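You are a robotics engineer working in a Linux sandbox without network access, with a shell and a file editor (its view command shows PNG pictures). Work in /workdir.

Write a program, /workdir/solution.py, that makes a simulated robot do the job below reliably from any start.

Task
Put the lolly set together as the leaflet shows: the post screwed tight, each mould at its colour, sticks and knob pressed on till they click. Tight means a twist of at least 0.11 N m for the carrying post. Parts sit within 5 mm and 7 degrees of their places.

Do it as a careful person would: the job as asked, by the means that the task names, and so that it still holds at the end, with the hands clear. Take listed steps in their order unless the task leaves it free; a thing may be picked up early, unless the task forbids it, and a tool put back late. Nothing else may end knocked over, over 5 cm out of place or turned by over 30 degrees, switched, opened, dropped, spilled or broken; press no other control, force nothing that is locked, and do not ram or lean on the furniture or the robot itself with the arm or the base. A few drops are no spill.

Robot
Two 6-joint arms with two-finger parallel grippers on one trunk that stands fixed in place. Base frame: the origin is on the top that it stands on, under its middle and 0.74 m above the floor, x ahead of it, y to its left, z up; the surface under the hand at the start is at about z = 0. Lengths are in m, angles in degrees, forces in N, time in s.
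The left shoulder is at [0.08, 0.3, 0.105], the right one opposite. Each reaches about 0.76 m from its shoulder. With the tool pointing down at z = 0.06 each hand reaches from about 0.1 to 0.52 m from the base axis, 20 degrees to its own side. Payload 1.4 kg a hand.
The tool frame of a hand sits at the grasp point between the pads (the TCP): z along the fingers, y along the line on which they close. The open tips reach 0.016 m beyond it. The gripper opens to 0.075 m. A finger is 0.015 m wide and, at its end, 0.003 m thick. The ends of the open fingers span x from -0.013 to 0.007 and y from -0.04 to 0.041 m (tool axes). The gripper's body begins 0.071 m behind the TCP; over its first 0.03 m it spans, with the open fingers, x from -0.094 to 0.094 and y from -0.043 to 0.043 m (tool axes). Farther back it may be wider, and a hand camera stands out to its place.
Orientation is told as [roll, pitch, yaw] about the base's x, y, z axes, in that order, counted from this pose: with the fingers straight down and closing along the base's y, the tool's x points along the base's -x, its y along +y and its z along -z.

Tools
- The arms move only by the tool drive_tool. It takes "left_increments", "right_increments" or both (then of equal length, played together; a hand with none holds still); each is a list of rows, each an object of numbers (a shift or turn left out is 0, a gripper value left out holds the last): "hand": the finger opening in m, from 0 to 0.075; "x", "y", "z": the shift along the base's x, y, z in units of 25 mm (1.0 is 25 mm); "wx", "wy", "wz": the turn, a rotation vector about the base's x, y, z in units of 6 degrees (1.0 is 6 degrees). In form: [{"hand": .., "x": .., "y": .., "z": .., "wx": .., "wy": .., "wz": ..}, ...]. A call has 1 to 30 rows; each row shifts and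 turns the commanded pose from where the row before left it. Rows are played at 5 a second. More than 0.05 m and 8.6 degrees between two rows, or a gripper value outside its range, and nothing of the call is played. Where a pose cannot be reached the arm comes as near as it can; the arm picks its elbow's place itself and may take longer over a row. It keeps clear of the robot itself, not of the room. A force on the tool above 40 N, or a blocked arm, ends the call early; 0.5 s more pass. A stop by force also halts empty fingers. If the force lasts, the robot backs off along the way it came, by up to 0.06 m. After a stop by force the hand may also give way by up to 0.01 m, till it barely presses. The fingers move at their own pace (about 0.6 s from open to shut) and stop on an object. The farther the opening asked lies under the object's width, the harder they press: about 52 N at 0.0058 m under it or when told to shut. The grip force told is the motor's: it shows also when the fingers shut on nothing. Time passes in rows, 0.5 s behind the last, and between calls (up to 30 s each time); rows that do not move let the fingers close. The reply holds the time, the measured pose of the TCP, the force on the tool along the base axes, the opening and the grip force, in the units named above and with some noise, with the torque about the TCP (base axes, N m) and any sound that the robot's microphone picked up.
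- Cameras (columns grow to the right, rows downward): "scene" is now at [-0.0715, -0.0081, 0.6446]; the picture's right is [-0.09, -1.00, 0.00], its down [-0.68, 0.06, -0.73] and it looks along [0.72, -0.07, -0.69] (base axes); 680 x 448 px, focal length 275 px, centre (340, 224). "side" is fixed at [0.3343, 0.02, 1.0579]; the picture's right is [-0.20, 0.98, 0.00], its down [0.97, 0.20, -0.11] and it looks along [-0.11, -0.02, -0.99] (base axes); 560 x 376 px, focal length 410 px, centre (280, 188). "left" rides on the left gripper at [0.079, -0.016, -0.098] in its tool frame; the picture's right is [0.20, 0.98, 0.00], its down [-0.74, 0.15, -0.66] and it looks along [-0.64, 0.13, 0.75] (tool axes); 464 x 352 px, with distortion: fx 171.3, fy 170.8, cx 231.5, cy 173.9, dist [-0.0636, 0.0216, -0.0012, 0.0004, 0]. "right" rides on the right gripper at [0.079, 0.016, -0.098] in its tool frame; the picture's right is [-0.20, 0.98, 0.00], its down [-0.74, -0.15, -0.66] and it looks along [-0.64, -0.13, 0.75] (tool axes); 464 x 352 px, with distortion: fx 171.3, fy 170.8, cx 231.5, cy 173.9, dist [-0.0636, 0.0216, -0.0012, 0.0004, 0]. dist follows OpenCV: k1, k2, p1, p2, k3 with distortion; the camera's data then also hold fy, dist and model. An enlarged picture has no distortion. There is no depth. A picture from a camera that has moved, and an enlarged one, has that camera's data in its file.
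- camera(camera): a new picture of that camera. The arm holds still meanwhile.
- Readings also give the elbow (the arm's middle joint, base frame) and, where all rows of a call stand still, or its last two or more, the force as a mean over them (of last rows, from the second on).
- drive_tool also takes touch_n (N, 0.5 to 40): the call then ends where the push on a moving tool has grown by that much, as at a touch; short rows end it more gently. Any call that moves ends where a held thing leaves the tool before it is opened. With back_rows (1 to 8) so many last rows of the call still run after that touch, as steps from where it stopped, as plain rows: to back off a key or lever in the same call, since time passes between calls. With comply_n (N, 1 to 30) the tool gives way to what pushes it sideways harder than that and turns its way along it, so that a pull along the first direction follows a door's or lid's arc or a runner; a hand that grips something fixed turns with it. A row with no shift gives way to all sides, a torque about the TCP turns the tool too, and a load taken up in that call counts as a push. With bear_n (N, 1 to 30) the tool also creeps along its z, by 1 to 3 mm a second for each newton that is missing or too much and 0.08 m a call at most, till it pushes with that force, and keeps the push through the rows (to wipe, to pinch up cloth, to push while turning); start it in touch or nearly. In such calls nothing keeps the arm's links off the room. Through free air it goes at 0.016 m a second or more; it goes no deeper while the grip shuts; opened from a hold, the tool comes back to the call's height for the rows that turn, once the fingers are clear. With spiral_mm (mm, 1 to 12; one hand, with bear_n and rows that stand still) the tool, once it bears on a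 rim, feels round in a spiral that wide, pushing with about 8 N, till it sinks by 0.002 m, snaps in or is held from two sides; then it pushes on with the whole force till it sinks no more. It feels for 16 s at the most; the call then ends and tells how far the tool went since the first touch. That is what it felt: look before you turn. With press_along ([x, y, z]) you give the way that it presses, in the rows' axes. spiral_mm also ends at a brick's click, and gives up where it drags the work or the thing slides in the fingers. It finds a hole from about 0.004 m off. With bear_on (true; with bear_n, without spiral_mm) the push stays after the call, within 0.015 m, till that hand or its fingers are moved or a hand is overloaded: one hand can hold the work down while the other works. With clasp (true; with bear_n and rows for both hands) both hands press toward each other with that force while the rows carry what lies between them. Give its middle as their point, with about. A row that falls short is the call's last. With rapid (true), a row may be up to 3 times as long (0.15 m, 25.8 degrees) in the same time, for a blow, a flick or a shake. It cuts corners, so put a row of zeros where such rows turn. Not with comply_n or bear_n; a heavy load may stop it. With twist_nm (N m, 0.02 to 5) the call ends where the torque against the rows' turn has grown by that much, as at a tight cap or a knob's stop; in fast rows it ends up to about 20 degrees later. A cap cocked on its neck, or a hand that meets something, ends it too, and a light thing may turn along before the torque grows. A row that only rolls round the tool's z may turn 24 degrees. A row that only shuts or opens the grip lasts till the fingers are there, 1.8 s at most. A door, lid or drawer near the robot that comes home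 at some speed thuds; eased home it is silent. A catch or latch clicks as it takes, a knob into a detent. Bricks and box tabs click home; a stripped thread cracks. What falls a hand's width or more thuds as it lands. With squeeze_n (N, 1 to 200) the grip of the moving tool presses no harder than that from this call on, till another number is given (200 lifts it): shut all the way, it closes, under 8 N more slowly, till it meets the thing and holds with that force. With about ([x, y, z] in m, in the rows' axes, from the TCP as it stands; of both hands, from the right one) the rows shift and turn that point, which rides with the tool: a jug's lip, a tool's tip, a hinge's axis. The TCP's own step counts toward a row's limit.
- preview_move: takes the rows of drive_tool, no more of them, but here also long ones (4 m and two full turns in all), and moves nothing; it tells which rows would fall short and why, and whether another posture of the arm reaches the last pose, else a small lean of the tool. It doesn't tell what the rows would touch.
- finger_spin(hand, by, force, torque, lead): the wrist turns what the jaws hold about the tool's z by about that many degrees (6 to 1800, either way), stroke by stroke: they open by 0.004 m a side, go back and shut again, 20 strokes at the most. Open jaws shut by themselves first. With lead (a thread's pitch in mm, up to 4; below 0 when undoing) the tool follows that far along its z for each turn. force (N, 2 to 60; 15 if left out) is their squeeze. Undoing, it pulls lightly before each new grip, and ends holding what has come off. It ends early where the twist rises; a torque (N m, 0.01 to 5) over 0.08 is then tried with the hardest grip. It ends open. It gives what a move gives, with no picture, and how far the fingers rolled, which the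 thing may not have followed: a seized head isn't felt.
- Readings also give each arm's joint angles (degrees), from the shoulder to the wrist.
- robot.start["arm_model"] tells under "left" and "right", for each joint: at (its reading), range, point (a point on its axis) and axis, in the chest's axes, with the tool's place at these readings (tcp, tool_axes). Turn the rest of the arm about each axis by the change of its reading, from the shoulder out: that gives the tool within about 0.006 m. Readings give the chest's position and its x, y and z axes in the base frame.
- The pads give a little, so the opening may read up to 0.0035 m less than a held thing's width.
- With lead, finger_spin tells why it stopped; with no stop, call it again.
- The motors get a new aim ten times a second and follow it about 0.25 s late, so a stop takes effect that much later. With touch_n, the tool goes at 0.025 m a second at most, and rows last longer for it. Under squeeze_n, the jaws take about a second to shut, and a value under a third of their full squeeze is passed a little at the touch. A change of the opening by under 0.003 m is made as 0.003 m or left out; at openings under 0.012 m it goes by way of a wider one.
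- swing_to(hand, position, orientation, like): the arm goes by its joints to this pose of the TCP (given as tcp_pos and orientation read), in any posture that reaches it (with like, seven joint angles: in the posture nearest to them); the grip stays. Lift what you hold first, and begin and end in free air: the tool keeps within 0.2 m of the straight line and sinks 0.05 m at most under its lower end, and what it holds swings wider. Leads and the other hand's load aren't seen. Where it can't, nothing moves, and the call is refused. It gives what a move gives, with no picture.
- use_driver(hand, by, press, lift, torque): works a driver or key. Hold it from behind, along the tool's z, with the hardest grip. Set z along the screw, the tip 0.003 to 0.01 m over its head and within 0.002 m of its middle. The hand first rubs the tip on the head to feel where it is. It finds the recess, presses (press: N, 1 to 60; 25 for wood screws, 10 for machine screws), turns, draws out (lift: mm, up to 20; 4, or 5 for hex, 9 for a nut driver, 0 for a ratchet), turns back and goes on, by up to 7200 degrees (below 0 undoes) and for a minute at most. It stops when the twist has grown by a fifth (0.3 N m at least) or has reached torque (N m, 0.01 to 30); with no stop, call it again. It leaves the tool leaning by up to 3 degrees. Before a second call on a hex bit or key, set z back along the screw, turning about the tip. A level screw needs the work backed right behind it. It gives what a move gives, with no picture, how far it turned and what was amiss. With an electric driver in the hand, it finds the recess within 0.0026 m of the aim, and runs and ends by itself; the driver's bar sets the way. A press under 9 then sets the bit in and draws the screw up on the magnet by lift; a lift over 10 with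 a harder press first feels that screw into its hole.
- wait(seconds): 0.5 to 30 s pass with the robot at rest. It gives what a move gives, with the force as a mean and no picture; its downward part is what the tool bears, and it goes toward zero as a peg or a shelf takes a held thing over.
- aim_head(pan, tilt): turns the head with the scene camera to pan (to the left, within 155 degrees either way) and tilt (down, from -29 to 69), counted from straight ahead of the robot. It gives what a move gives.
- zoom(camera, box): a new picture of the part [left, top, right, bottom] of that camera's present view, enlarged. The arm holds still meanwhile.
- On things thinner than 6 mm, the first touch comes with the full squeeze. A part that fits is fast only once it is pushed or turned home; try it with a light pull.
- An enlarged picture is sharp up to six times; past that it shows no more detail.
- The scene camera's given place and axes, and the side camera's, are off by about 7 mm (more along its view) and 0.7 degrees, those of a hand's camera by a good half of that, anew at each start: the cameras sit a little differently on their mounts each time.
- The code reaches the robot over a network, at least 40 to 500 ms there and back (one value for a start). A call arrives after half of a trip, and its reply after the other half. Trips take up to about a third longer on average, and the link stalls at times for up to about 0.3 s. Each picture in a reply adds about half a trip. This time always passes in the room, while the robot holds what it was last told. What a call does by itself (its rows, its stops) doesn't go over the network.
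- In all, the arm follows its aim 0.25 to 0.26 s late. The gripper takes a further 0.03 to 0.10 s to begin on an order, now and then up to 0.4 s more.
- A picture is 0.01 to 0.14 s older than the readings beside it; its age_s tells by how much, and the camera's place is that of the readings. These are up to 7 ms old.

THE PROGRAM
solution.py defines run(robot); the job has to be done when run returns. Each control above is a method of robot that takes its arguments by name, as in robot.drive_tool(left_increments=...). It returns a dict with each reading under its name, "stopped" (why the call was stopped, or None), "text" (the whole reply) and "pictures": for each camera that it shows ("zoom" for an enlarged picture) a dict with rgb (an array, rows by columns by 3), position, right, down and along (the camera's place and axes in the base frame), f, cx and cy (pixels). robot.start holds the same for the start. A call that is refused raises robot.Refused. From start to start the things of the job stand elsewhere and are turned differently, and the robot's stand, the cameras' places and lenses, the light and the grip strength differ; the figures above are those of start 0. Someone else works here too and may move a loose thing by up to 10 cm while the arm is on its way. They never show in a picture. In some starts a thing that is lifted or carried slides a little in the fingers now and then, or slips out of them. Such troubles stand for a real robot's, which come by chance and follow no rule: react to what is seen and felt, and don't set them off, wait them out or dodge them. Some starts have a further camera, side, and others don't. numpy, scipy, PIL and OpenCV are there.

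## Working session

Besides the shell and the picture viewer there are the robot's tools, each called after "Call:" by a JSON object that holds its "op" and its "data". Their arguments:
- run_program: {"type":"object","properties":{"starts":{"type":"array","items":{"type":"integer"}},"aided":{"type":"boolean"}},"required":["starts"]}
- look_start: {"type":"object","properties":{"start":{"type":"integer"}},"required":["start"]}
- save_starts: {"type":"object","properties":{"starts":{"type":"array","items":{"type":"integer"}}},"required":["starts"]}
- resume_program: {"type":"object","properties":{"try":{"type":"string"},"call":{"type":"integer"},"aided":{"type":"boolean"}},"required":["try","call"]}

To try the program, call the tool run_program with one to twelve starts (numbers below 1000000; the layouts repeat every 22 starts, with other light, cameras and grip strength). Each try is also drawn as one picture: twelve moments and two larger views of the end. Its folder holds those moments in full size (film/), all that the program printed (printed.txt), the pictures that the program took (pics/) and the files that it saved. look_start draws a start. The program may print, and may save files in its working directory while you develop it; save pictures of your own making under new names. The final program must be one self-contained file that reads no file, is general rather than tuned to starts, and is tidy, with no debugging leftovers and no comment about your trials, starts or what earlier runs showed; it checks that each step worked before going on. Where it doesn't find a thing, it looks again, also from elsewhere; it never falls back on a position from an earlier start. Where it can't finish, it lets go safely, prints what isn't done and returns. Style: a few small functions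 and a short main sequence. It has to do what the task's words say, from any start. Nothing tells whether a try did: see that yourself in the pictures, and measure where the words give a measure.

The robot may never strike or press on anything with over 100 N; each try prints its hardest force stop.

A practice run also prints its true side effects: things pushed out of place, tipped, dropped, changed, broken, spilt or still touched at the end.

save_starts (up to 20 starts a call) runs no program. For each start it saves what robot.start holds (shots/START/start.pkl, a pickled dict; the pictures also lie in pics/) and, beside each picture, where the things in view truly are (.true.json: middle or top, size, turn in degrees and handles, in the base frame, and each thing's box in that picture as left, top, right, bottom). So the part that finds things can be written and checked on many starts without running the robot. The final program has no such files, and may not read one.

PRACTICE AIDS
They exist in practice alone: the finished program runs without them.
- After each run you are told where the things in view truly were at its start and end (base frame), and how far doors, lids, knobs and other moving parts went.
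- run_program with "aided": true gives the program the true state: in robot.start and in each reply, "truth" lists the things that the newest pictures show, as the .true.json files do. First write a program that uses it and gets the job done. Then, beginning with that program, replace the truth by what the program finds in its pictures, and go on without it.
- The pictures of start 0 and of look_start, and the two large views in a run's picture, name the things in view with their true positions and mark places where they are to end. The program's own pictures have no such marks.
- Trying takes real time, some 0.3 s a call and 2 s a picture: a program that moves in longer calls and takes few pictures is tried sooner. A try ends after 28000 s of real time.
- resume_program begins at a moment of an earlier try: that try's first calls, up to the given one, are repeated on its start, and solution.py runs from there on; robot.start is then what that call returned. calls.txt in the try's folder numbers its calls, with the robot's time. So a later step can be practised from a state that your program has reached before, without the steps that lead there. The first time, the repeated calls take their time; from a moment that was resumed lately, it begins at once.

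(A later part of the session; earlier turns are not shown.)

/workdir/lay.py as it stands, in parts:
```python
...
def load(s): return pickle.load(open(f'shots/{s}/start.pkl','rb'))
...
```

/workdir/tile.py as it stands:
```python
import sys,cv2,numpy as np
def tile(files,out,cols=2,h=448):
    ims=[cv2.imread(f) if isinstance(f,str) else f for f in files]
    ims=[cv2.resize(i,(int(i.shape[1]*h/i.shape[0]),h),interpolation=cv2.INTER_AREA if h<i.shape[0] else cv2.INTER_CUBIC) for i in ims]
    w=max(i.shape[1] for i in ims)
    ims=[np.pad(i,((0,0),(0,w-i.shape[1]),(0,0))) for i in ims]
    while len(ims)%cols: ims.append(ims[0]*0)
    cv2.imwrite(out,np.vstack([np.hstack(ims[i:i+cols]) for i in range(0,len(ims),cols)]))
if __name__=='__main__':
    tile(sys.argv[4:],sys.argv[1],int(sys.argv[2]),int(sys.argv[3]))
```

Call:
{"op": "run_program", "data": {"starts": [1]}}

```text
start 1: the program ran to its end; ended at 103 s after 92 calls; force stops 0; side effects: none; picture: runs/005_start1/film.png
truly, at the start (base frame, m): lolly stand middle [0.388, -0.01, 0.023], turned 101.0 degrees; red lolly mould middle [0.401, 0.262, 0.049], turned -94.0 degrees; orange lolly mould middle [0.316, 0.193, 0.049], turned -94.0 degrees; yellow lolly mould middle [0.405, 0.336, 0.049], turned -94.0 degrees; green lolly mould middle [0.321, 0.267, 0.049], turned -94.0 degrees; blue lolly mould middle [0.396, 0.188, 0.049], turned -94.0 degrees; purple lolly mould middle [0.325, 0.341, 0.049], turned -94.0 degrees; carrying post middle [0.439, -0.333, 0.072], turned -91.0 degrees; ball knob middle [0.441, -0.243, 0.056], turned -91.0 degrees; red lolly stick middle [0.276, -0.359, 0.056], turned -91.0 degrees; orange lolly stick middle [0.356, -0.361, 0.056], turned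 -91.0 degrees; yellow lolly stick middle [0.279, -0.211, 0.056], turned -91.0 degrees; green lolly stick middle [0.357, -0.287, 0.056], turned -91.0 degrees; blue lolly stick middle [0.277, -0.285, 0.056], turned -91.0 degrees; purple lolly stick middle [0.359, -0.213, 0.056], turned -91.0 degrees; tall drainer middle [0.362, -0.287, 0.032], turned -91.0 degrees
truly, at the end (base frame, m): lolly stand middle [0.388, -0.01, 0.023], turned 101.0 degrees; red lolly mould middle [0.401, 0.262, 0.049], turned -94.0 degrees; orange lolly mould middle [0.316, 0.193, 0.049], turned -94.0 degrees; yellow lolly mould middle [0.405, 0.336, 0.049], turned -94.0 degrees; green lolly mould middle [0.321, 0.267, 0.049], turned -94.0 degrees; blue lolly mould middle [0.396, 0.188, 0.049], turned -94.0 degrees; purple lolly mould middle [0.325, 0.341, 0.049], turned -94.0 degrees; carrying post middle [0.439, -0.333, 0.072], turned -91.0 degrees; ball knob middle [0.441, -0.243, 0.056], turned -91.0 degrees; red lolly stick middle [0.276, -0.359, 0.056], turned -91.0 degrees; orange lolly stick middle [0.356, -0.361, 0.056], turned -91.0 degrees; yellow lolly stick middle [0.279, -0.211, 0.056], turned -91.0 degrees; green lolly stick middle [0.357, -0.287, 0.056], turned -91.0 degrees; blue lolly stick middle [0.277, -0.285, 0.056], turned -91.0 degrees; purple lolly stick middle [0.359, -0.213, 0.056], turned -91.0 degrees; low drainer middle [0.361, 0.264, 0.007], turned -94.0 degrees
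, 2.0, 1.3] [60.4, 12.5, 0.0, 92.5, 75.1, 89.6, 1.9] None []
75.1 cmd [198. -52. 118.] err [ 0.6  1.1 -1. ] [-0.6  0.2  0.6] F [0.4, 1.8, 1.6] [60.3, 12.5, 0.0, 92.5, 75.0, 89.6, 2.2] None []
76.0 cmd [198. -52. 118.] err [ 0.4  1.  -0.7] [-0.6  0.2  0.2] F [0.1, 2.6, 0.5] [60.3, 12.4, 0.0, 92.5, 75.1, 89.6, 2.2] None []
77.0 cmd [198. -52. 118.] err [ 0.4  1.  -0.7] [-0.6  0.2  0. ] F [0.4, 1.8, 0.2] [60.4, 12.4, 0.0, 92.6, 75.0, 89.6, 1.9] None []
78.0 cmd [198. -52. 118.] err [ 0.8  0.8 -0.8] [-0.6  0.2 -0.2] F [1.2, 1.9, 0.0] [60.3, 12.4, 0.0, 92.6, 75.1, 89.6, 1.5] None []
79.0 cmd [198. -52. 118.] err [ 1.4  0.4 -0.8] [-0.6  0.2 -0.4] F [0.4, 1.3, -0.7] [60.3, 12.4, 0.0, 92.6, 75.1, 89.6, 1.2] None []
80.0 cmd [198. -52. 118.] err [ 1.6  0.3 -0.8] [-0.6  0.2 -0.4] F [-0.5, 1.5, -0.2] [60.3, 12.4, 0.0, 92.6, 75.1, 89.6, 0.8] None []
80.9 cmd [198. -52. 118.] err [ 2.2 -0.1 -0.7] [-0.5  0.2 -0.1] F [-0.5, 1.5, 0.4] [60.3, 12.4, 0.0, 92.6, 75.1, 89.6, -0.1] None []
84.5 cmd [200. 100. 200.] err [-2.  -0.9  7.2] [ 0.4 -0.6 -0.1] F [-0.8, -0.5, 0.2] [60.6, -12.4, 0.0, 132.4, -19.0, 61.4, -5.9] None []
[[0.009599880631978974, -0.9999446949344056, 0.00429527233014898, 0.198], [-0.1664922135509982, 0.0026371475472796724, 0.9860392427686144, 0.0991], [-0.985996037070505, -0.010180988427076432, -0.16645768938654393, 0.2072], [0.0, 0.0, 0.0, 1.0]]
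89.0 cmd [200. 100. 200.] err [-0.2 -0.2  6.2] [ 0.5  0.3 -0. ] F [0.8, -0.8, 1.9] [67.8, -13.8, 0.0, 144.5, -30.4, 68.1, -93.6] None []
[[0.9999862922474269, -0.0051641557370988266, -0.0008641832947490226, 0.1998], [1.227316859253591e-16, -0.16504760586067752, 0.9862856015372314, 0.0998], [-0.005235963831419579, -0.9862720817782391, -0.16504534342893357, 0.2062], [0.0, 0.0, 0.0, 1.0]]
96.6 cmd [200. 100. 200.] err [0.1 0.6 6.8] [ 0.3 -0.7  0.1] F [-0.7, -1.6, 1.7] [52.2, -3.4, 0.0, 134.9, -29.3, 52.8, 81.9] None []
[[-0.9999238466874084, -0.012336391057143764, 0.00033805553073594334, 0.2001], [-0.001745198111449739, 0.16846810510329036, 0.985705560421802, 0.1006], [-0.01221700083524717, 0.985629905704262, -0.16847680514539565, 0.2068], [0.0, 0.0, 0.0, 1.0]]
102.2 cmd [200. -50. 100.] err [1.6 2.3 5.3] [ 1.  -0.  -0.7] F [1.2, 0.8, 1.2] [64.2, 11.7, 0.0, 96.0, 71.4, 89.6, -25.1] None []
[[-0.012215140126845658, -0.9999253696604521, 0.00021321606402136678, 0.2016], [-0.9997730761834055, 0.012217000835247238, 0.017451103958265168, -0.0477], [-0.01745240643728351, 0.0, -0.9998476951563913, 0.1053], [0.0, 0.0, 0.0, 1.0]]
```

```bash
cd /workdir; head -52 runs/005_start1/printed.txt | cut -c1-150; ls runs/005_start1/pics/*zoom.png; python3 tile.py /tmp/a.png 2 448 runs/005_start1/pics/*zoom.png
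```

```text
2.4 cmd [ 360. -280.  150.] err [ 3.5 -1.1 -2. ] [ 0.3 -0.2  0. ] F [3.5, -0.1, 0.8] [2.9, 17.0, 0.0, 79.8, 83.1, 89.7, 3.0] None []
4.3 cmd [ 250. -200.  160.] err [ 5.4 -0.9 -1.9] [ 0.6  0.1 -0.1] F [1.9, -0.8, 0.3] [22.1, -2.6, 0.0, 99.7, 82.8, 89.4, 22.2] None []
7.3 cmd [200. -50. 120.] err [-1.3 -2.9  2.4] [-0.3  0.4 -0.6] F [-1.4, -2.0, -1.2] [60.4, 12.5, 0.0, 91.4, 76.6, 89.8, 1.0] None []
8.3 cmd [201. -50. 120.] err [-2.1 -2.7  2.3] [-0.2  0.4 -0.4] F [-1.7, -2.3, -0.3] [60.4, 12.5, 0.0, 91.4, 76.6, 89.8, 0.9] None []
9.3 cmd [202. -50. 120.] err [-2.4 -2.3  1.9] [-0.3  0.4 -0.3] F [-1.3, -1.1, -2.7] [60.3, 12.7, 0.0, 91.2, 76.6, 89.8, 0.7] None []
10.3 cmd [203. -50. 120.] err [-2.7 -2.5  2. ] [-0.2  0.4 -0.2] F [-1.4, -2.1, -1.0] [60.2, 12.7, 0.0, 91.2, 76.5, 89.8, 0.5] None []
11.2 cmd [204. -50. 120.] err [-2.5 -1.8  1.6] [-0.3  0.4 -0.1] F [-1.8, -1.6, -1.1] [60.1, 13.1, 0.0, 90.9, 76.5, 89.8, 0.2] None []
12.3 cmd [205. -50. 120.] err [-3.4 -1.8  1.6] [-0.3  0.4 -0.1] F [-0.7, -2.2, -1.2] [60.1, 13.1, 0.0, 90.9, 76.5, 89.8, 0.2] None []
13.4 cmd [206. -50. 120.] err [-3.5 -2.2  1.2] [-0.3  0.4  0.1] F [-0.8, -0.9, -0.4] [60.0, 13.1, 0.0, 90.9, 76.5, 89.8, -0.1] None []
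14.4 cmd [205. -50. 120.] err [-2.6 -2.1  1.2] [-0.3  0.4  0.1] F [-1.3, -0.9, -1.0] [60.0, 13.1, 0.0, 90.9, 76.5, 89.8, -0.1] None []
15.4 cmd [204. -50. 120.] err [-1.9 -1.9  1.2] [-0.3  0.4  0.1] F [-0.3, -0.5, -0.9] [60.1, 13.1, 0.0, 90.9, 76.5, 89.8, 0.0] None []
16.4 cmd [203. -50. 120.] err [-1.3 -1.7  1.4] [-0.3  0.4  0.1] F [0.9, 0.4, -0.2] [60.2, 13.1, 0.0, 90.9, 76.5, 89.8, 0.0] None []
17.4 cmd [202. -50. 120.] err [-0.7 -1.5  1.4] [-0.3  0.4  0.2] F [-0.6, -0.9, 0.7] [60.3, 13.1, 0.0, 90.9, 76.5, 89.8, 0.1] None []
18.4 cmd [201. -50. 120.] err [-0.1 -1.4  1.4] [-0.3  0.4  0.2] F [1.3, 0.4, 0.6] [60.3, 13.0, 0.0, 90.9, 76.5, 89.8, 0.1] None []
19.4 cmd [200. -50. 120.] err [ 0.3 -0.9  1.4] [-0.3  0.4  0.1] F [0.9, 0.1, 0.3] [60.5, 13.0, 0.0, 90.9, 76.5, 89.8, 0.4] None []
20.4 cmd [199. -50. 120.] err [ 0.7 -0.2  0.9] [-0.2  0.4  0.1] F [2.1, 1.4, 1.1] [60.6, 13.0, 0.0, 91.1, 76.3, 89.8, 0.5] None []
21.3 cmd [198. -50. 120.] err [ 1.1 -0.1  0.6] [-0.2  0.4  0.1] F [0.5, 1.1, 1.3] [60.7, 13.0, 0.0, 91.1, 76.3, 89.8, 0.6] None []
22.3 cmd [198. -49. 120.] err [ 1.3 -1.1  0.5] [-0.2  0.4 -0. ] F [-0.6, -1.8, -0.1] [60.7, 13.1, 0.0, 91.1, 76.3, 89.8, 0.6] None []
23.3 cmd [198. -48. 120.] err [ 0.5 -1.7  0.8] [-0.2  0.4 -0. ] F [-1.0, -0.5, 0.1] [60.8, 13.0, 0.0, 91.1, 76.3, 89.8, 0.8] None []
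24.2 cmd [198. -47. 120.] err [ 0.5 -2.6  0.8] [-0.2  0.4 -0. ] F [0.1, -0.4, -0.6] [60.8, 13.0, 0.0, 91.1, 76.3, 89.8, 0.8] None []
25.1 cmd [198. -46. 120.] err [-0.2 -3.4  0.7] [-0.2  0.4 -0. ] F [0.6, -0.7, -0.4] [60.9, 13.0, 0.0, 91.1, 76.3, 89.8, 0.9] None []
26.1 cmd [198. -45. 120.] err [-0.3 -4.3  0.7] [-0.2  0.4 -0. ] F [-1.7, -2.4, -0.6] [61.0, 13.1, 0.0, 91.1, 76.3, 89.8, 0.9] None []
27.1 cmd [198. -44. 120.] err [-0.4 -3.8  0.9] [-0.2  0.3 -0. ] F [-0.5, -2.2, -1.0] [61.1, 13.2, 0.0, 90.8, 76.3, 89.8, 1.1] None []
28.1 cmd [198. -45. 120.] err [-0.4 -2.7  1. ] [-0.2  0.3 -0. ] F [-1.5, -2.0, -1.6] [61.1, 13.2, 0.0, 90.8, 76.3, 89.8, 1.1] None []
29.1 cmd [198. -46. 120.] err [-0.4 -1.7  1. ] [-0.2  0.3 -0. ] F [-0.5, -2.0, -0.4] [61.1, 13.2, 0.0, 90.8, 76.3, 89.8, 1.0] None []
30.0 cmd [198. -47. 120.] err [-0.3 -0.6  1. ] [-0.1  0.3 -0. ] F [-0.1, -0.9, -0.5] [61.1, 13.2, 0.0, 90.8, 76.3, 89.8, 1.0] None []
31.0 cmd [198. -48. 120.] err [-0.1  0.3  1. ] [-0.1  0.3 -0. ] F [0.1, -0.1, 0.6] [61.0, 13.1, 0.0, 90.8, 76.3, 89.8, 1.0] None []
31.9 cmd [198. -49. 120.] err [0.1 1.  1. ] [-0.2  0.3 -0. ] F [-0.2, 0.7, 0.8] [61.0, 13.1, 0.0, 90.8, 76.3, 89.8, 1.0] None []
32.9 cmd [198. -50. 120.] err [0.1 2.  1. ] [-0.2  0.3 -0. ] F [0.3, 0.3, -0.5] [61.0, 13.1, 0.0, 90.8, 76.3, 89.8, 1.0] None []
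33.9 cmd [198. -51. 120.] err [-0.1  2.7  0.7] [-0.2  0.3 -0. ] F [1.5, 1.2, 0.8] [61.0, 13.1, 0.0, 90.9, 76.3, 89.8, 1.0] None []
34.8 cmd [198. -52. 120.] err [-0.2  1.8  0.1] [-0.4  0.5 -0.1] F [0.8, 1.0, 0.9] [60.8, 13.0, 0.0, 91.3, 76.3, 89.8, 1.0] None []
35.8 cmd [198. -52. 121.] err [-0.2  1.6 -0.8] [-0.4  0.5 -0.2] F [0.6, 2.0, 0.4] [60.8, 13.0, 0.0, 91.3, 76.3, 89.8, 1.0] None []
36.8 cmd [198. -52. 122.] err [-0.2  1.5 -1.8] [-0.4  0.5 -0.2] F [0.8, 1.7, 0.3] [60.8, 13.0, 0.0, 91.3, 76.3, 89.8, 1.0] None []
37.7 cmd [198. -52. 123.] err [-0.1  1.2 -2.8] [-0.5  0.5 -0.2] F [0.4, 0.5, -0.1] [60.8, 13.0, 0.0, 91.3, 76.4, 89.8, 1.0] None []
38.9 cmd [198. -52. 124.] err [-0.1  1.2 -3.8] [-0.5  0.5 -0.2] F [-0.3, 1.1, 0.4] [60.8, 13.0, 0.0, 91.3, 76.4, 89.8, 1.0] None []
39.9 cmd [198. -52. 125.] err [-1.2  0.4 -4. ] [-0.7  0.6 -0.1] F [-0.3, -0.1, -1.6] [60.9, 12.9, 0.0, 91.3, 76.7, 89.8, 1.0] None []
40.8 cmd [198. -52. 126.] err [-1.1 -0.2 -4. ] [-0.8  0.7 -0.2] F [0.1, 0.5, -1.2] [60.8, 12.9, 0.0, 91.0, 77.0, 89.8, 1.0] None []
41.8 cmd [198. -52. 125.] err [-0.8 -0.1 -2.9] [-0.7  0.6 -0.1] F [0.5, 0.9, 0.1] [60.8, 12.9, 0.0, 91.1, 76.9, 89.8, 0.9] None []
42.9 cmd [198. -52. 124.] err [-0.7  0.  -2. ] [-0.7  0.6 -0.1] F [0.7, 1.5, -0.2] [60.7, 12.9, 0.0, 91.1, 76.9, 89.8, 0.9] None []
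43.9 cmd [198. -52. 123.] err [-0.8  0.  -0.9] [-0.7  0.6 -0.1] F [-0.5, -0.3, -1.1] [60.8, 12.9, 0.0, 91.0, 76.9, 89.8, 0.9] None []
44.8 cmd [198. -52. 122.] err [-0.9  0.4  0.2] [-0.6  0.6 -0.1] F [1.6, 3.0, 1.2] [60.9, 12.9, 0.0, 91.1, 76.9, 89.8, 0.9] None []
45.8 cmd [198. -52. 121.] err [-0.1  0.6  0.9] [-0.5  0.5 -0.1] F [0.4, 2.3, 0.3] [60.7, 12.9, 0.0, 91.1, 76.7, 89.8, 0.9] None []
46.7 cmd [198. -52. 120.] err [-0.1  1.1  0.1] [-0.4  0.5 -0.1] F [0.4, 1.6, 0.3] [60.8, 12.9, 0.0, 91.4, 76.3, 89.8, 0.9] None []
47.8 cmd [198. -52. 119.] err [-0.2  1.  -0.3] [-0.4  0.5 -0.1] F [1.0, 0.9, 1.0] [60.8, 12.9, 0.0, 91.7, 76.0, 89.8, 0.9] None []
48.8 cmd [198. -52. 118.] err [-0.6  0.8 -0.4] [-0.4  0.5  0.1] F [1.1, 2.4, 1.2] [60.9, 12.9, 0.0, 92.0, 75.7, 89.8, 0.8] None []
49.7 cmd [198. -52. 118.] err [ 0.2 -0.1 -0.7] [-0.4  0.6 -0. ] F [0.7, 3.1, 1.6] [60.9, 12.8, 0.0, 92.2, 75.6, 90.2, 0.8] None []
50.6 cmd [198. -52. 118.] err [ 0.5 -0.5 -0.7] [-0.4  0.7  0.2] F [0.8, -0.4, 0.2] [61.0, 12.8, 0.0, 92.2, 75.7, 90.6, 0.8] None []
51.6 cmd [198. -52. 118.] err [ 1.5 -0.8 -0.7] [-0.3  0.7  0.2] F [0.9, 0.8, 0.2] [61.0, 12.8, 0.0, 92.2, 75.6, 91.0, 0.8] None []
52.6 cmd [198. -52. 118.] err [ 2.  -1.1 -0.6] [-0.3  0.7  0.2] F [0.8, 2.5, 1.2] [61.1, 12.8, 0.0, 92.2, 75.6, 91.5, 1.0] None []
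53.6 cmd [198. -52. 118.] err [ 1.3 -0.6 -0.6] [-0.2  0.9  0.2] F [1.6, 1.1, 0.4] [61.5, 12.7, 0.0, 92.3, 75.6, 91.8, 1.3] None []
54.6 cmd [198. -52. 118.] err [ 1.5 -0.7 -0.6] [-0.3  0.4  0.1] F [1.9, 1.8, 0.7] [61.4, 12.7, 0.0, 92.3, 75.6, 91.7, 1.3] None []
55.5 cmd [198. -52. 118.] err [ 1.3 -0.8 -0.6] [-0.6  0.1  0.1] F [0.3, 0.3, -0.7] [61.4, 12.8, 0.0, 92.2, 75.7, 91.7, 1.3] None []
runs/005_start1/pics/096_zoom.png
runs/005_start1/pics/099_zoom.png
runs/005_start1/pics/103_zoom.png
runs/005_start1/pics/107_zoom.png
runs/005_start1/pics/108_zoom.png
```

View /tmp/a.png

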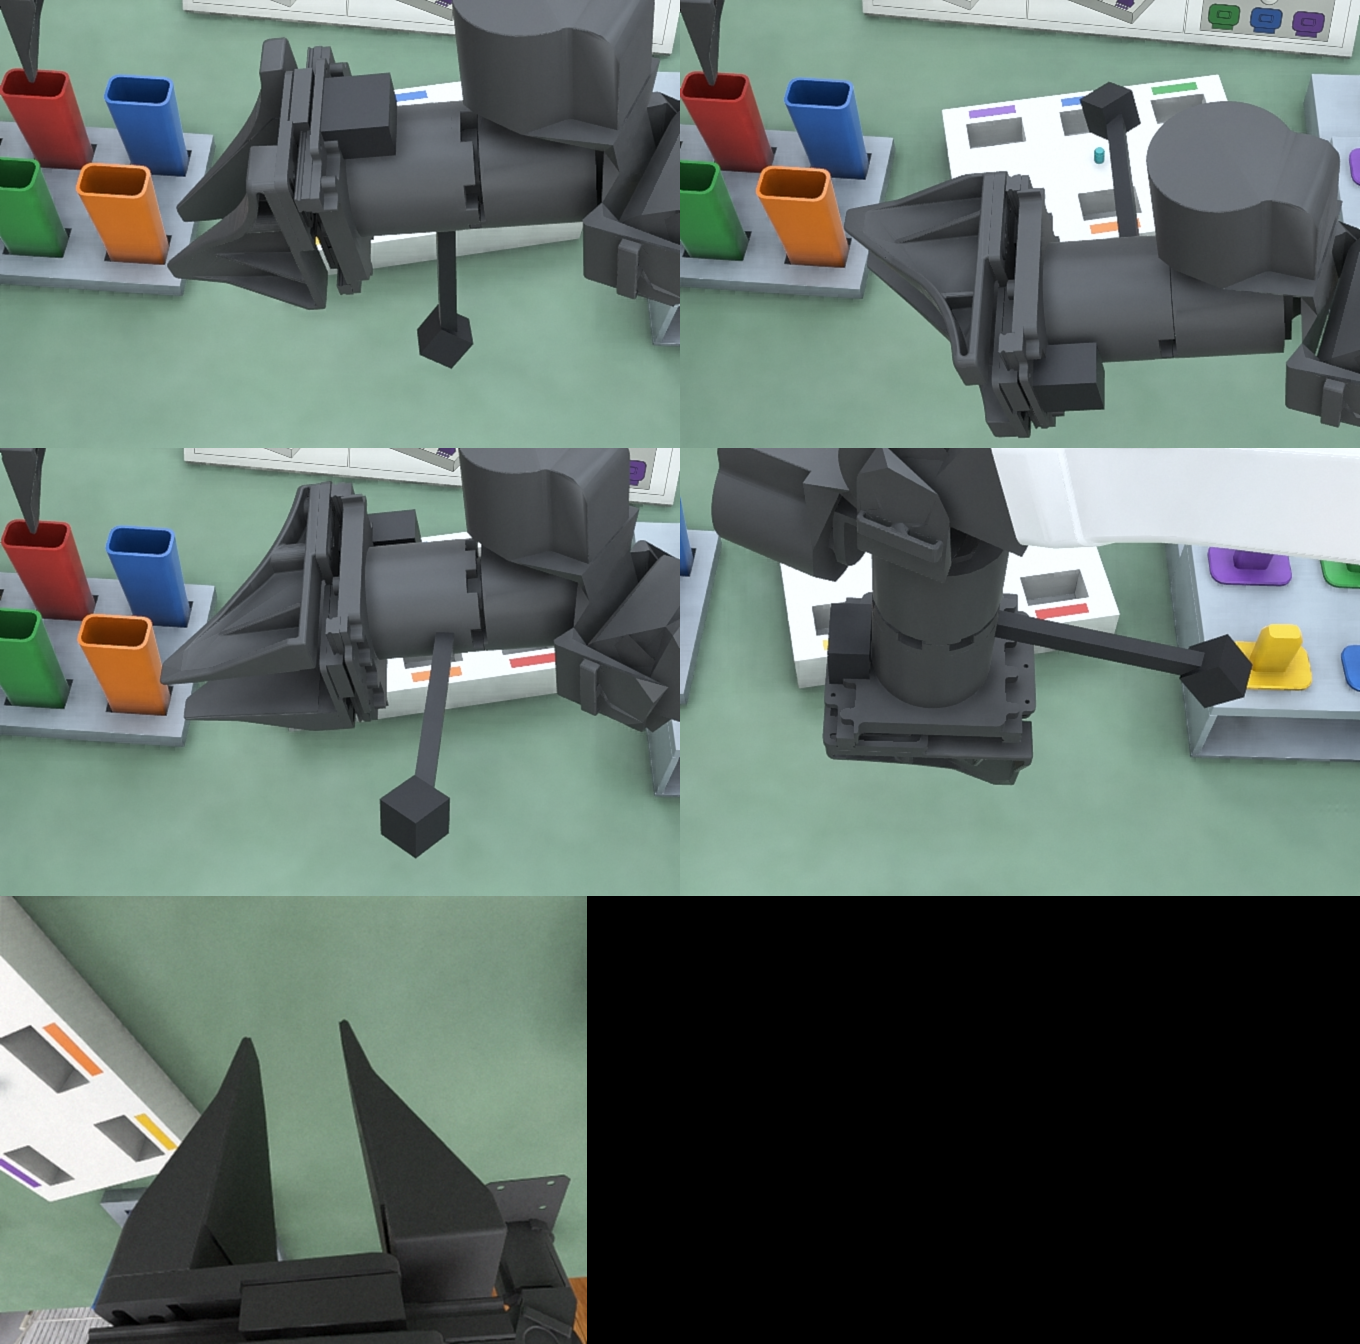

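```bash
cd /workdir; cat > /tmp/t.py <<'E'
import cv2,numpy as np
im=cv2.imread('/workdir/runs/003_start0/pics/006_zoom.png');print(im.shape)
src=np.float32([[232,21],[492,24],[480,401],[160,398]])
g=cv2.cvtColor(im,cv2.COLOR_BGR2GRAY)
dst=np.float32([[-110,-70],[-110,70],[110,70],[110,-70]])
H=cv2.getPerspectiveTransform(src,(dst*[1,-1]+[120,80]).astype('f4')*5)
w=cv2.warpPerspective(im,H,(1200,800),flags=cv2.INTER_CUBIC)
for x in range(-110,111,10): cv2.line(w,((x+120)*5,395),((x+120)*5,405),(0,0,255),1)
cv2.imwrite('/tmp/a.png',w)
g=w.astype(float).min(2)
for y in (40,-40,62,-62):
    p=g[(80-y)*5-3:(80-y)*5+3].mean(0);d=np.abs(np.gradient(p));print(y,[round(i/5-120,1) for i in range(1,1199) if d[i]>5 and d[i]>=d[i-1] and d[i]>d[i+1]])
for x in (-74,0,74):
    p=g[:,(120+x)*5-3:(120+x)*5+3].mean(1);d=np.abs(np.gradient(p));print(x,[round(80-i/5,1) for i in range(1,799) if d[i]>5 and d[i]>=d[i-1] and d[i]>d[i+1]])
E
python3 /tmp/t.py
```

```text
(448, 680, 3)
40 [-110.8, -109.8, -94.2, -51.2, -22.2, 20.8, 21.6, 50.2, 93.2, 109.8]
-40 [-113.6, -111.6, -110.4, -109.2, -93.8, -71.2, -51.2, -21.8, -2.2, 21.0, 50.2, 93.2, 109.8]
62 [-110.6, -91.0, -55.0, -54.0, -19.2, 17.2, 53.2, 89.4, 109.8]
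-62 [-111.4, -110.4, -90.8, -54.6, -19.0, 17.4, 53.4, 89.8, 110.0]
-74 [70.8, 69.6, 65.6, 64.6, 56.6, 55.8, 52.0, 29.8, 27.2, -27.8, -47.2, -52.6, -57.2, -65.0, -69.8]
0 [70.8, 69.4, 64.4, 56.6, 51.8, 50.8, 29.8, 27.0, 3.2, -4.4, -28.2, -52.8, -57.4, -65.4, -70.2]
74 [70.6, 69.2, 64.4, 56.4, 51.8, 29.6, 26.8, -28.4, -53.2, -57.8, -65.8, -70.6]
```

View /tmp/a.png

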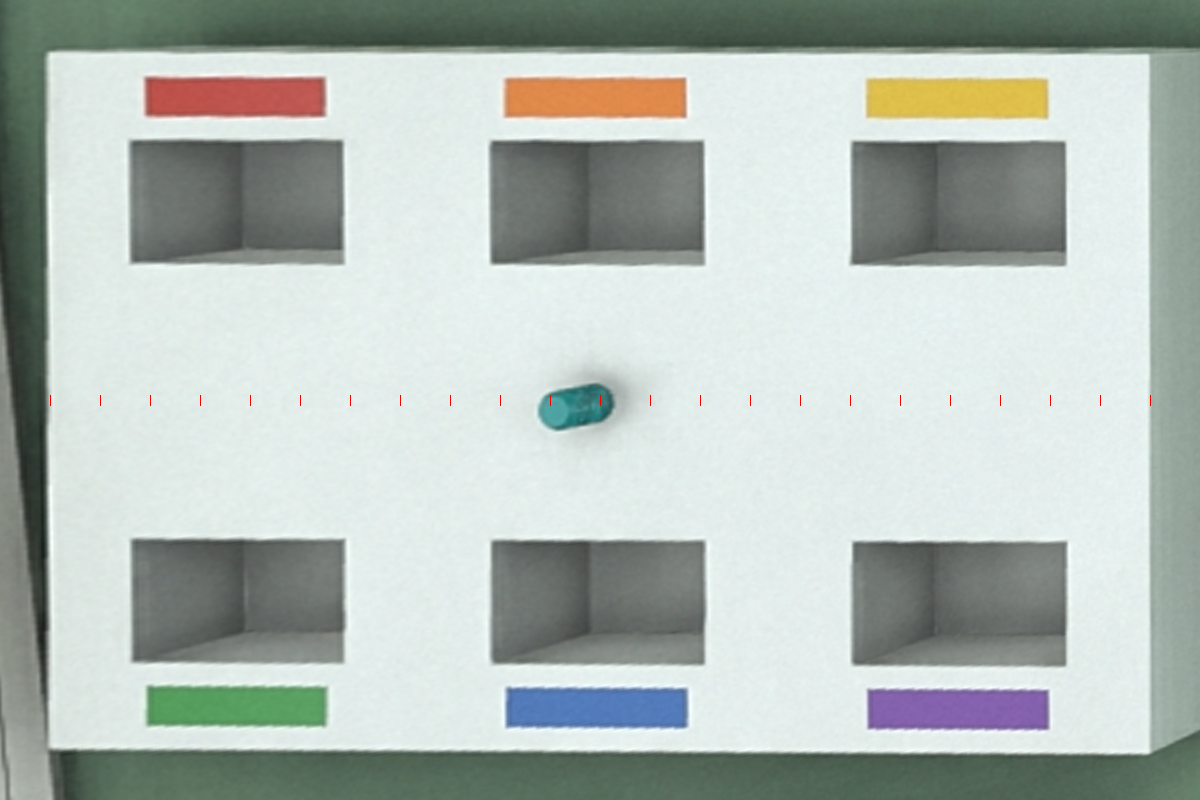

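```bash
cd /workdir; cat > src/kin.py <<'E'
import cv2
import numpy as np
from scipy.spatial import ConvexHull
from scipy.spatial.transform import Rotation

# ---------------------------------------------------------------- geometry

UP = np.array([0.0, 0.0, 1.0])


def unit(v):
    v = np.asarray(v, float)
    return v / np.maximum(np.linalg.norm(v, axis=-1, keepdims=True), 1e-12)


def rot(vector):
    """Rotation matrix of a rotation vector in radians."""
    return cv2.Rodrigues(np.asarray(vector, float))[0]


def rotvec(t):
    return Rotation.from_matrix(t[:3, :3]).as_rotvec()


def pose(position=(0, 0, 0), rotation=None):
    t = np.eye(4)
    t[:3, 3] = position
    if rotation is not None:
        t[:3, :3] = rotation[:3, :3]
    return t


def shift(x=0.0, y=0.0, z=0.0):
    return pose((x, y, z))


def turn(axis, degrees):
    i = "xyz".index(axis)
    j, k = (i + 1) % 3, (i + 2) % 3
    t, a = np.eye(4), np.radians(degrees)
    t[j, j] = t[k, k] = np.cos(a)
    t[k, j], t[j, k] = np.sin(a), -np.sin(a)
    return t


def inv(t):
    return pose(-t[:3, :3].T @ t[:3, 3], t[:3, :3].T)


def apply(t, points):
    return np.asarray(points, float) @ t[:3, :3].T + t[:3, 3]


def step_between(a, b):
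    """Shift (m) and turn (rad), along the base's axes, that take pose a to pose b."""
    return np.r_[b[:3, 3] - a[:3, 3], rotvec(b[:3, :3] @ a[:3, :3].T)]


def stepped(a, step):
    return pose(a[:3, 3] + step[:3], rot(step[3:]) @ a[:3, :3])


def yaw_of(t):
    return np.degrees(np.arctan2(t[1, 0], t[0, 0]))


def tilt_of(t):
    return np.degrees(np.arccos(np.clip(t[2, 2], -1, 1)))


def wrap(degrees, period=360):
    return (degrees + period / 2) % period - period / 2


DOWN = turn("y", 180)

# ---------------------------------------------------------------- arm model

UPPER_ARM, FOREARM, WRIST_DROP = 0.264, (0.245, 0.06), 0.074
SHOULDER = shift(0.02, 0, 0.105)
FLANGE = shift(-0.044, 0, -0.1663) @ DOWN
JOINT_RANGE = np.array([[-148, 148], [-88, 118], [2, 175], [-88, 88], [-88, 88], [-118, 118]], float)


def link_frames(base, q):
    """Frames of shoulder, elbow, wrist, wrist centre and tool at the joint angles q (degrees)."""
    shoulder = base @ turn("z", q[0]) @ SHOULDER @ turn("y", q[1])
    elbow = shoulder @ shift(z=UPPER_ARM) @ turn("y", q[2] - 90)
    wrist = elbow @ shift(FOREARM[0], 0, FOREARM[1]) @ turn("y", q[3] - 90)
    centre = wrist @ shift(z=-WRIST_DROP) @ turn("x", -q[4])
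    return shoulder, elbow, wrist, centre, centre @ turn("z", -q[5]) @ FLANGE


def forward(base, q):
    return link_frames(base, q)[-1]


def inverse(base, tool):
    """Joint angles for a pose of the tool; None where it lies beyond the arm's length."""
    centre = inv(base) @ tool @ inv(FLANGE)
    yaw = np.degrees(np.arctan2(centre[1, 3], centre[0, 3]))
    m = inv(SHOULDER) @ turn("z", -yaw) @ centre
    pitch = np.arctan2(m[0, 2], m[2, 2])
    x, z = m[0, 3] + WRIST_DROP * np.sin(pitch), m[2, 3] + WRIST_DROP * np.cos(pitch)
    fore = np.hypot(*FOREARM)
    c = (x * x + z * z - UPPER_ARM ** 2 - fore ** 2) / (2 * UPPER_ARM * fore)
    if abs(c) >= 1:
        return None
    bend = np.arccos(c)
    lean = np.arctan2(x, z) - np.arctan2(fore * np.sin(bend), UPPER_ARM + fore * c)
    elbow = bend + np.arctan2(FOREARM[1], FOREARM[0])
    angles = [lean, elbow, pitch + np.pi - lean - elbow, np.arcsin(m[1, 2]), -np.arctan2(m[1, 0], m[1, 1])]
    return np.r_[yaw, wrap(np.degrees(angles))]


def margin(q):
    """Degrees that the joints keep from their ends."""
    return -90.0 if q is None else np.minimum(q - JOINT_RANGE[:, 0], JOINT_RANGE[:, 1] - q).min()


def read_pose(reply, side):
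    r = Rotation.from_euler("xyz", reply[side + "_orientation"], degrees=True).as_matrix()
    return pose(reply[side + "_tcp_pos"], r @ DOWN[:3, :3])
E
cat > /tmp/t.py <<'E'
import sys;sys.path[:0]=['/workdir/src','/workdir']
from kin import *; from lay import load
np.set_printoptions(precision=2,suppress=True)
d=load(4)
for s,y in(('left',.3),('right',-.3)):
    b=shift(.06,y);T=read_pose(d,s);q=inverse(b,T);print(q,d[s+'_joint angles'],np.abs(forward(b,q)-T).max())
T=np.array([[-0.9999238466874084, -0.012336391057143764, 0.00033805553073594334, 0.2001], [-0.001745198111449739, 0.16846810510329036, 0.985705560421802, 0.1006], [-0.01221700083524717, 0.985629905704262, -0.16847680514539565, 0.2068], [0.0, 0.0, 0.0, 1.0]])
q=inverse(b,T);print(q,[52.2, -3.4, 0.0, 134.9, -29.3, 52.8, 81.9],np.abs(forward(b,q)-T).max())
E
python3 /tmp/t.py
cat > src/expbase.py <<'E'
import pickle
np.set_printoptions(precision=2,suppress=True,linewidth=200)
class A:
    def __init__(s,robot,side):
        s.robot,s.side=robot,side;s.base=shift(.06,.3 if side=='left' else -.3)
        s.cmd=read_pose(robot.start,side);s.r=robot.start;s.cam=robot.start['pictures'][side]
        s.mount=inv(s.cmd)@campose(s.cam)
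    def play(s,poses,hand=None,**kw):
        for i in range(0,len(poses),30):
            rows=[]
            for p in poses[i:i+30]:
                d=step_between(s.cmd,p);s.cmd=p
                rows.append(dict(zip(('x','y','z','wx','wy','wz'),map(float,np.r_[d[:3]/.025,np.degrees(d[3:])/6]))))
            if hand is not None: rows[0]['hand']=hand
            s.r=s.robot.drive_tool(**{s.side+'_increments':rows},**kw)
            if s.r['stopped'] or any('reach' in k for k in s.r): print('!!',s.r['stopped'],[v for k,v in s.r.items() if 'reach' in k])
        return s.r
    def go(s,T,hand=None,speed=1,**kw):
        a,b=inverse(s.base,s.cmd),inverse(s.base,T)
        if margin(b)<0: print('unreach',b)
        ps=[forward(s.base,a+(b-a)*k) for k in np.linspace(0,1,21)]
        d=np.array([step_between(u,v) for u,v in zip(ps,ps[1:])])
        n=int(np.ceil(max(np.linalg.norm(d[:,:3],axis=1).max()*20/.035,np.degrees(np.linalg.norm(d[:,3:],axis=1).max())*20/7.5,.1)/speed))
        return s.play([forward(s.base,a+(b-a)*k) for k in np.linspace(0,1,n+1)[1:]],hand,**kw)
    def line(s,T,n=None,hand=None,**kw):
        d=step_between(s.cmd,T);c=s.cmd
        n=n or int(np.ceil(max(np.linalg.norm(d[:3])/.012,np.degrees(np.linalg.norm(d[3:]))/4,.1)))
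        return s.play([stepped(c,d*k) for k in np.linspace(0,1,n+1)[1:]],hand,**kw)
    def at(s): return read_pose(s.r,s.side)
    def q(s): return inverse(s.base,s.at())
    def zoom(s,p,size,cam=None):
        c=inv(s.at()@s.mount) if cam is None else inv(campose(cam));k=s.cam if cam is None else cam
        v=apply(c,p);u=k['cx']+k['f']*v[0]/v[2];w=k['cy']+k['f']*v[1]/v[2];H,W=k['rgb'].shape[:2]
        h=min(k['f']*size/v[2]/2,H/2);hw=h*W/H;u=np.clip(u,hw,W-hw);w=np.clip(w,h,H-h)
        return s.robot.zoom(camera=s.side if cam is None else 'scene',box=[int(u-hw),int(w-h),int(u+hw),int(w+h)])
def campose(p): return pose(p['position'],np.array([p['right'],p['down'],p['along']]).T)
def tool(p,yaw=0,tilt=0): return pose(p)@turn('z',yaw)@turn('y',-tilt)@DOWN
def true_pose(t): return pose(t['centre'])@turn('z',t['yaw'])@shift(z=-t['size'][2]/2)
E
cat > src/exp2.py <<'E'
def run(robot):
    rng=np.random.default_rng(0)
    T={t['name']:t for t in robot.start['truth']} if isinstance(robot.start['truth'],list) else robot.start['truth']
    S=true_pose(T['lolly stand']);out=[]
    arms={s:A(robot,s) for s in('left','right')}
    for s,a in arms.items():
        sg=1 if s=='left' else -1
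        a.line(tool((.38,sg*.29,.2),0,25));a.go(tool((.3,sg*.28,.26),0,30))
    def snap(a,name,p,size):
        r=a.zoom(p,size);out.append(dict(name=name,side=a.side,pic=r['pictures']['zoom'],tool=a.at(),cmd=a.cmd,width=a.r[a.side+'_width'],truth=r.get('truth')))
    for s,a in arms.items():
        sg=1 if s=='left' else -1;n=0
        while n<22:
            p=(rng.uniform(.15,.4),sg*rng.uniform(-.08,.25),rng.uniform(.17,.27))
            t=tool(p,rng.uniform(-150,150),rng.uniform(-10,50))@turn('x',rng.uniform(-15,15))
            if margin(inverse(a.base,t))<6: continue
            v=apply(inv(t@a.mount),apply(S,(0,0,.046)))
            if v[2]<.1 or abs(v[0]/v[2])>.6 or not -.75<v[1]/v[2]<-.15: continue
            q0,q1=inverse(a.base,a.cmd),inverse(a.base,t)
            if min(apply(forward(a.base,q0+(q1-q0)*k),[(0,0,.016),(.09,0,-.09)])[:,2].min() for k in np.linspace(0,1,9))<.135: continue
            a.go(t);n+=1
            snap(a,'stand',apply(S,(0,0,.046)),.27)
        a.go(tool((.28,sg*.1,.2),0,40))
        q0=inverse(a.base,a.cmd)
        for mode,amp,hold in (('none',0,1),('a',1.2,1),('b',2.,1),('c',1.2,2),('d',.8,2)):
            E=[]
            for k in range(6):
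                a.play([forward(a.base,q0+rng.choice([-2,2],6)),forward(a.base,q0)] +([forward(a.base,q0+amp*f*(-1)**i*np.array([1,1,-1,1,1,1])) for i,f in enumerate(np.linspace(1,.2,10)) for _ in range(hold)] if amp else [])+[forward(a.base,q0)])
                E.append(np.r_[a.q()-q0,(a.at()-a.cmd)[:3,3]*1000])
                if mode=='none': snap(a,'stand',apply(S,(0,0,.046)),.27)
            print(s,mode,'mean',np.mean(E,0),'sd',np.std(E,0))
        a.go(tool((.3,sg*.28,.26),0,30))
        for w in (.075,.03,0):
            a.play([a.cmd]*4,hand=w);snap(a,'tips',apply(a.at(),(0,0,0)),.09)
        a.play([a.cmd]*4,hand=.075)
    pickle.dump(out,open('views.pkl','wb'))
E
cat src/kin.py src/expbase.py src/exp2.py > solution.py
```

```text
[-0.53 24.83 75.07 80.29  0.4  -0.53] [0.5, 24.9, 0.0, 75.1, 80.3, 89.6, 0.6] 3.3176586478056436e-16
[11.85 25.16 74.09 81.81 -0.32 11.75] [11.9, 25.1, 0.0, 74.2, 81.8, 89.7, 11.8] 7.563394355258879e-16
[ 52.14  -3.4  134.93 -29.32 -37.21  81.83] [52.2, -3.4, 0.0, 134.9, -29.3, 52.8, 81.9] 4.440892098500626e-16
```

Call:
{"op": "run_program", "data": {"starts": [1,9], "aided": true}}

```text
start 1: the program ran to its end; ended at 380 s after 182 calls; force stops 0; side effects: none; picture: runs/006_start1/film.png
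truly, at the start (base frame, m): lolly stand middle [0.388, -0.01, 0.023], turned 101.0 degrees; red lolly mould middle [0.401, 0.262, 0.049], turned -94.0 degrees; orange lolly mould middle [0.316, 0.193, 0.049], turned -94.0 degrees; yellow lolly mould middle [0.405, 0.336, 0.049], turned -94.0 degrees; green lolly mould middle [0.321, 0.267, 0.049], turned -94.0 degrees; blue lolly mould middle [0.396, 0.188, 0.049], turned -94.0 degrees; purple lolly mould middle [0.325, 0.341, 0.049], turned -94.0 degrees; carrying post middle [0.439, -0.333, 0.072], turned -91.0 degrees; ball knob middle [0.441, -0.243, 0.056], turned -91.0 degrees; red lolly stick middle [0.276, -0.359, 0.056], turned -91.0 degrees; orange lolly stick middle [0.356, -0.361, 0.056], turned -91.0 degrees; yellow lolly stick middle [0.279, -0.211, 0.056], turned -91.0 degrees; green lolly stick middle [0.357, -0.287, 0.056], turned -91.0 degrees; blue lolly stick middle [0.277, -0.285, 0.056], turned -91.0 degrees; purple lolly stick middle [0.359, -0.213, 0.056], turned -91.0 degrees; tall drainer middle [0.362, -0.287, 0.032], turned -91.0 degrees
truly, at the end (base frame, m): lolly stand middle [0.388, -0.01, 0.023], turned 101.0 degrees; red lolly mould middle [0.401, 0.262, 0.049], turned -94.0 degrees; orange lolly mould middle [0.316, 0.193, 0.049], turned -94.0 degrees; yellow lolly mould middle [0.405, 0.336, 0.049], turned -94.0 degrees; green lolly mould middle [0.321, 0.267, 0.049], turned -94.0 degrees; blue lolly mould middle [0.396, 0.188, 0.049], turned -94.0 degrees; purple lolly mould middle [0.325, 0.341, 0.049], turned -94.0 degrees; carrying post middle [0.439, -0.333, 0.072], turned -91.0 degrees; ball knob middle [0.441, -0.243, 0.056], turned -91.0 degrees; red lolly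 stick middle [0.276, -0.359, 0.056], turned -91.0 degrees; orange lolly stick middle [0.356, -0.361, 0.056], turned -91.0 degrees; yellow lolly stick middle [0.279, -0.211, 0.056], turned -91.0 degrees; green lolly stick middle [0.357, -0.287, 0.056], turned -91.0 degrees; blue lolly stick middle [0.277, -0.285, 0.056], turned -91.0 degrees; purple lolly stick middle [0.359, -0.213, 0.056], turned -91.0 degrees; tall drainer middle [0.362, -0.287, 0.032], turned -91.0 degrees
left none mean [-0.25  0.45 -0.2   0.1   0.19 -0.2  -0.7  -2.18 -1.32] sd [0.36 0.58 0.62 0.57 0.1  0.44 2.05 1.88 4.32]
left a mean [ 0.01  0.22  0.03 -0.05  0.16  0.14  0.02 -0.53 -1.28] sd [0.05 0.1  0.24 0.09 0.11 0.07 0.27 0.56 1.2 ]
left b mean [ 0.12  0.2   0.08 -0.25  0.2   0.2   0.65 -0.62 -1.27] sd [0.12 0.13 0.17 0.14 0.11 0.21 0.59 0.63 0.78]
left c mean [-0.04  0.45 -0.13 -0.17 -0.01  0.09  0.92 -1.47 -1.18] sd [0.08 0.06 0.14 0.2  0.07 0.16 0.69 0.36 0.45]
left d mean [ 0.02  0.47 -0.12 -0.15  0.12  0.16  0.85 -1.43 -1.43] sd [0.08 0.12 0.16 0.1  0.15 0.16 0.64 0.42 0.69]
right none mean [ 0.04  0.06 -0.56  0.25 -0.35 -0.15 -0.4   1.32  2.23] sd [0.31 0.53 0.2  0.26 0.3  0.33 1.29 1.52 2.32]
right a mean [ 0.07  0.28 -0.29  0.09  0.13  0.03  0.58  0.78  0.32] sd [0.09 0.07 0.05 0.1  0.08 0.16 0.36 0.34 0.29]
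right b mean [ 0.04  0.08  0.02 -0.07  0.12 -0.03  0.3   0.13 -0.32] sd [0.12 0.13 0.2  0.15 0.05 0.15 0.61 0.49 0.5 ]
right c mean [-0.02  0.18 -0.17  0.05  0.12  0.03  0.63  0.18  0.15] sd [0.18 0.11 0.16 0.09 0.09 0.09 0.83 0.64 0.69]
right d mean [-0.01  0.05 -0.07  0.09  0.11  0.16  0.2  -0.17  0.12] sd [0.06 0.19 0.17 0.11 0.07 0.11 0.28 0.86 0.48]

start 9: the program ran to its end; ended at 397 s after 182 calls; force stops 0; side effects: none; picture: runs/006_start9/film.png
truly, at the start (base frame, m): lolly stand middle [0.33, -0.001, 0.023], turned 1.0 degrees; red lolly mould middle [0.389, 0.229, 0.049], turned -92.0 degrees; orange lolly mould middle [0.307, 0.157, 0.049], turned -92.0 degrees; yellow lolly mould middle [0.391, 0.303, 0.049], turned -92.0 degrees; green lolly mould middle [0.309, 0.231, 0.049], turned -92.0 degrees; blue lolly mould middle [0.387, 0.155, 0.049], turned -92.0 degrees; purple lolly mould middle [0.311, 0.305, 0.049], turned -92.0 degrees; carrying post middle [0.442, -0.307, 0.072], turned -94.0 degrees; ball knob middle [0.448, -0.217, 0.056], turned -94.0 degrees; red lolly stick middle [0.277, -0.324, 0.056], turned -94.0 degrees; orange lolly stick middle [0.357, -0.33, 0.056], turned -94.0 degrees; yellow lolly stick middle [0.288, -0.177, 0.056], turned -94.0 degrees; green lolly stick middle [0.362, -0.256, 0.056], turned -94.0 degrees; blue lolly stick middle [0.282, -0.25, 0.056], turned -94.0 degrees; purple lolly stick middle [0.368, -0.182, 0.056], turned -94.0 degrees; tall drainer middle [0.367, -0.257, 0.032], turned -94.0 degrees
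truly, at the end (base frame, m): lolly stand middle [0.33, -0.001, 0.023], turned 1.0 degrees; red lolly mould middle [0.389, 0.229, 0.049], turned -92.0 degrees; orange lolly mould middle [0.307, 0.157, 0.049], turned -92.0 degrees; yellow lolly mould middle [0.391, 0.303, 0.049], turned -92.0 degrees; green lolly mould middle [0.309, 0.231, 0.049], turned -92.0 degrees; blue lolly mould middle [0.387, 0.155, 0.049], turned -92.0 degrees; purple lolly mould middle [0.311, 0.305, 0.049], turned -92.0 degrees; carrying post middle [0.442, -0.307, 0.072], turned -94.0 degrees; ball knob middle [0.448, -0.217, 0.056], turned -94.0 degrees; red lolly stick middle [0.277, -0.324, 0.056], turned -94.0 degrees; orange lolly stick middle [0.357, -0.33, 0.056], turned -94.0 degrees; yellow lolly stick middle [0.288, -0.177, 0.056], turned -94.0 degrees; green lolly stick middle [0.362, -0.256, 0.056], turned -94.0 degrees; blue lolly stick middle [0.282, -0.25, 0.056], turned -94.0 degrees; purple lolly stick middle [0.368, -0.182, 0.056], turned -94.0 degrees; tall drainer middle [0.367, -0.257, 0.032], turned -94.0 degrees
left none mean [ 0.29 -0.19  0.19 -0.12  0.26  0.22  0.27  1.13 -0.25] sd [0.31 0.55 0.52 0.45 0.35 0.41 2.69 2.09 1.95]
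left a mean [ 0.11  0.08  0.09 -0.24  0.06  0.07  0.75 -0.25 -0.62] sd [0.07 0.11 0.17 0.12 0.06 0.14 0.54 0.63 0.63]
left b mean [ 0.23  0.22 -0.07 -0.39  0.05  0.22  1.9  -0.72 -0.2 ] sd [0.13 0.05 0.08 0.12 0.09 0.09 0.49 0.51 0.4 ]
left c mean [ 0.18  0.31  0.06 -0.45  0.07  0.2   1.75 -0.95 -1.28] sd [0.09 0.1  0.06 0.12 0.07 0.14 0.37 0.59 0.39]
left d mean [ 0.11  0.28  0.11 -0.48  0.07  0.21  1.43 -1.15 -1.42] sd [0.11 0.1  0.16 0.26 0.17 0.25 0.54 0.15 0.45]
right none mean [-0.09  0.01 -0.19  0.42  0.11  0.17 -0.13 -1.3   0.57] sd [0.25 0.55 0.68 0.38 0.3  0.23 1.82 2.66 3.47]
right a mean [ 0.15  0.06  0.    0.13  0.07  0.18 -0.65  0.27 -0.42] sd [0.07 0.06 0.22 0.06 0.08 0.09 0.48 0.68 0.97]
right b mean [ 0.19  0.01 -0.02  0.15  0.07  0.23 -0.83  0.38 -0.07] sd [0.11 0.07 0.1  0.06 0.11 0.11 0.12 0.47 0.51]
right c mean [ 0.14  0.01 -0.08  0.18  0.21  0.46 -0.35  0.07  0.33] sd [0.07 0.09 0.14 0.17 0.12 0.14 0.24 0.27 0.51]
right d mean [ 0.1  -0.09  0.06  0.2   0.02  0.26 -0.95 -0.35 -0.13] sd [0.08 0.07 0.19 0.13 0.12 0.13 0.21 0.5  0.86]
```

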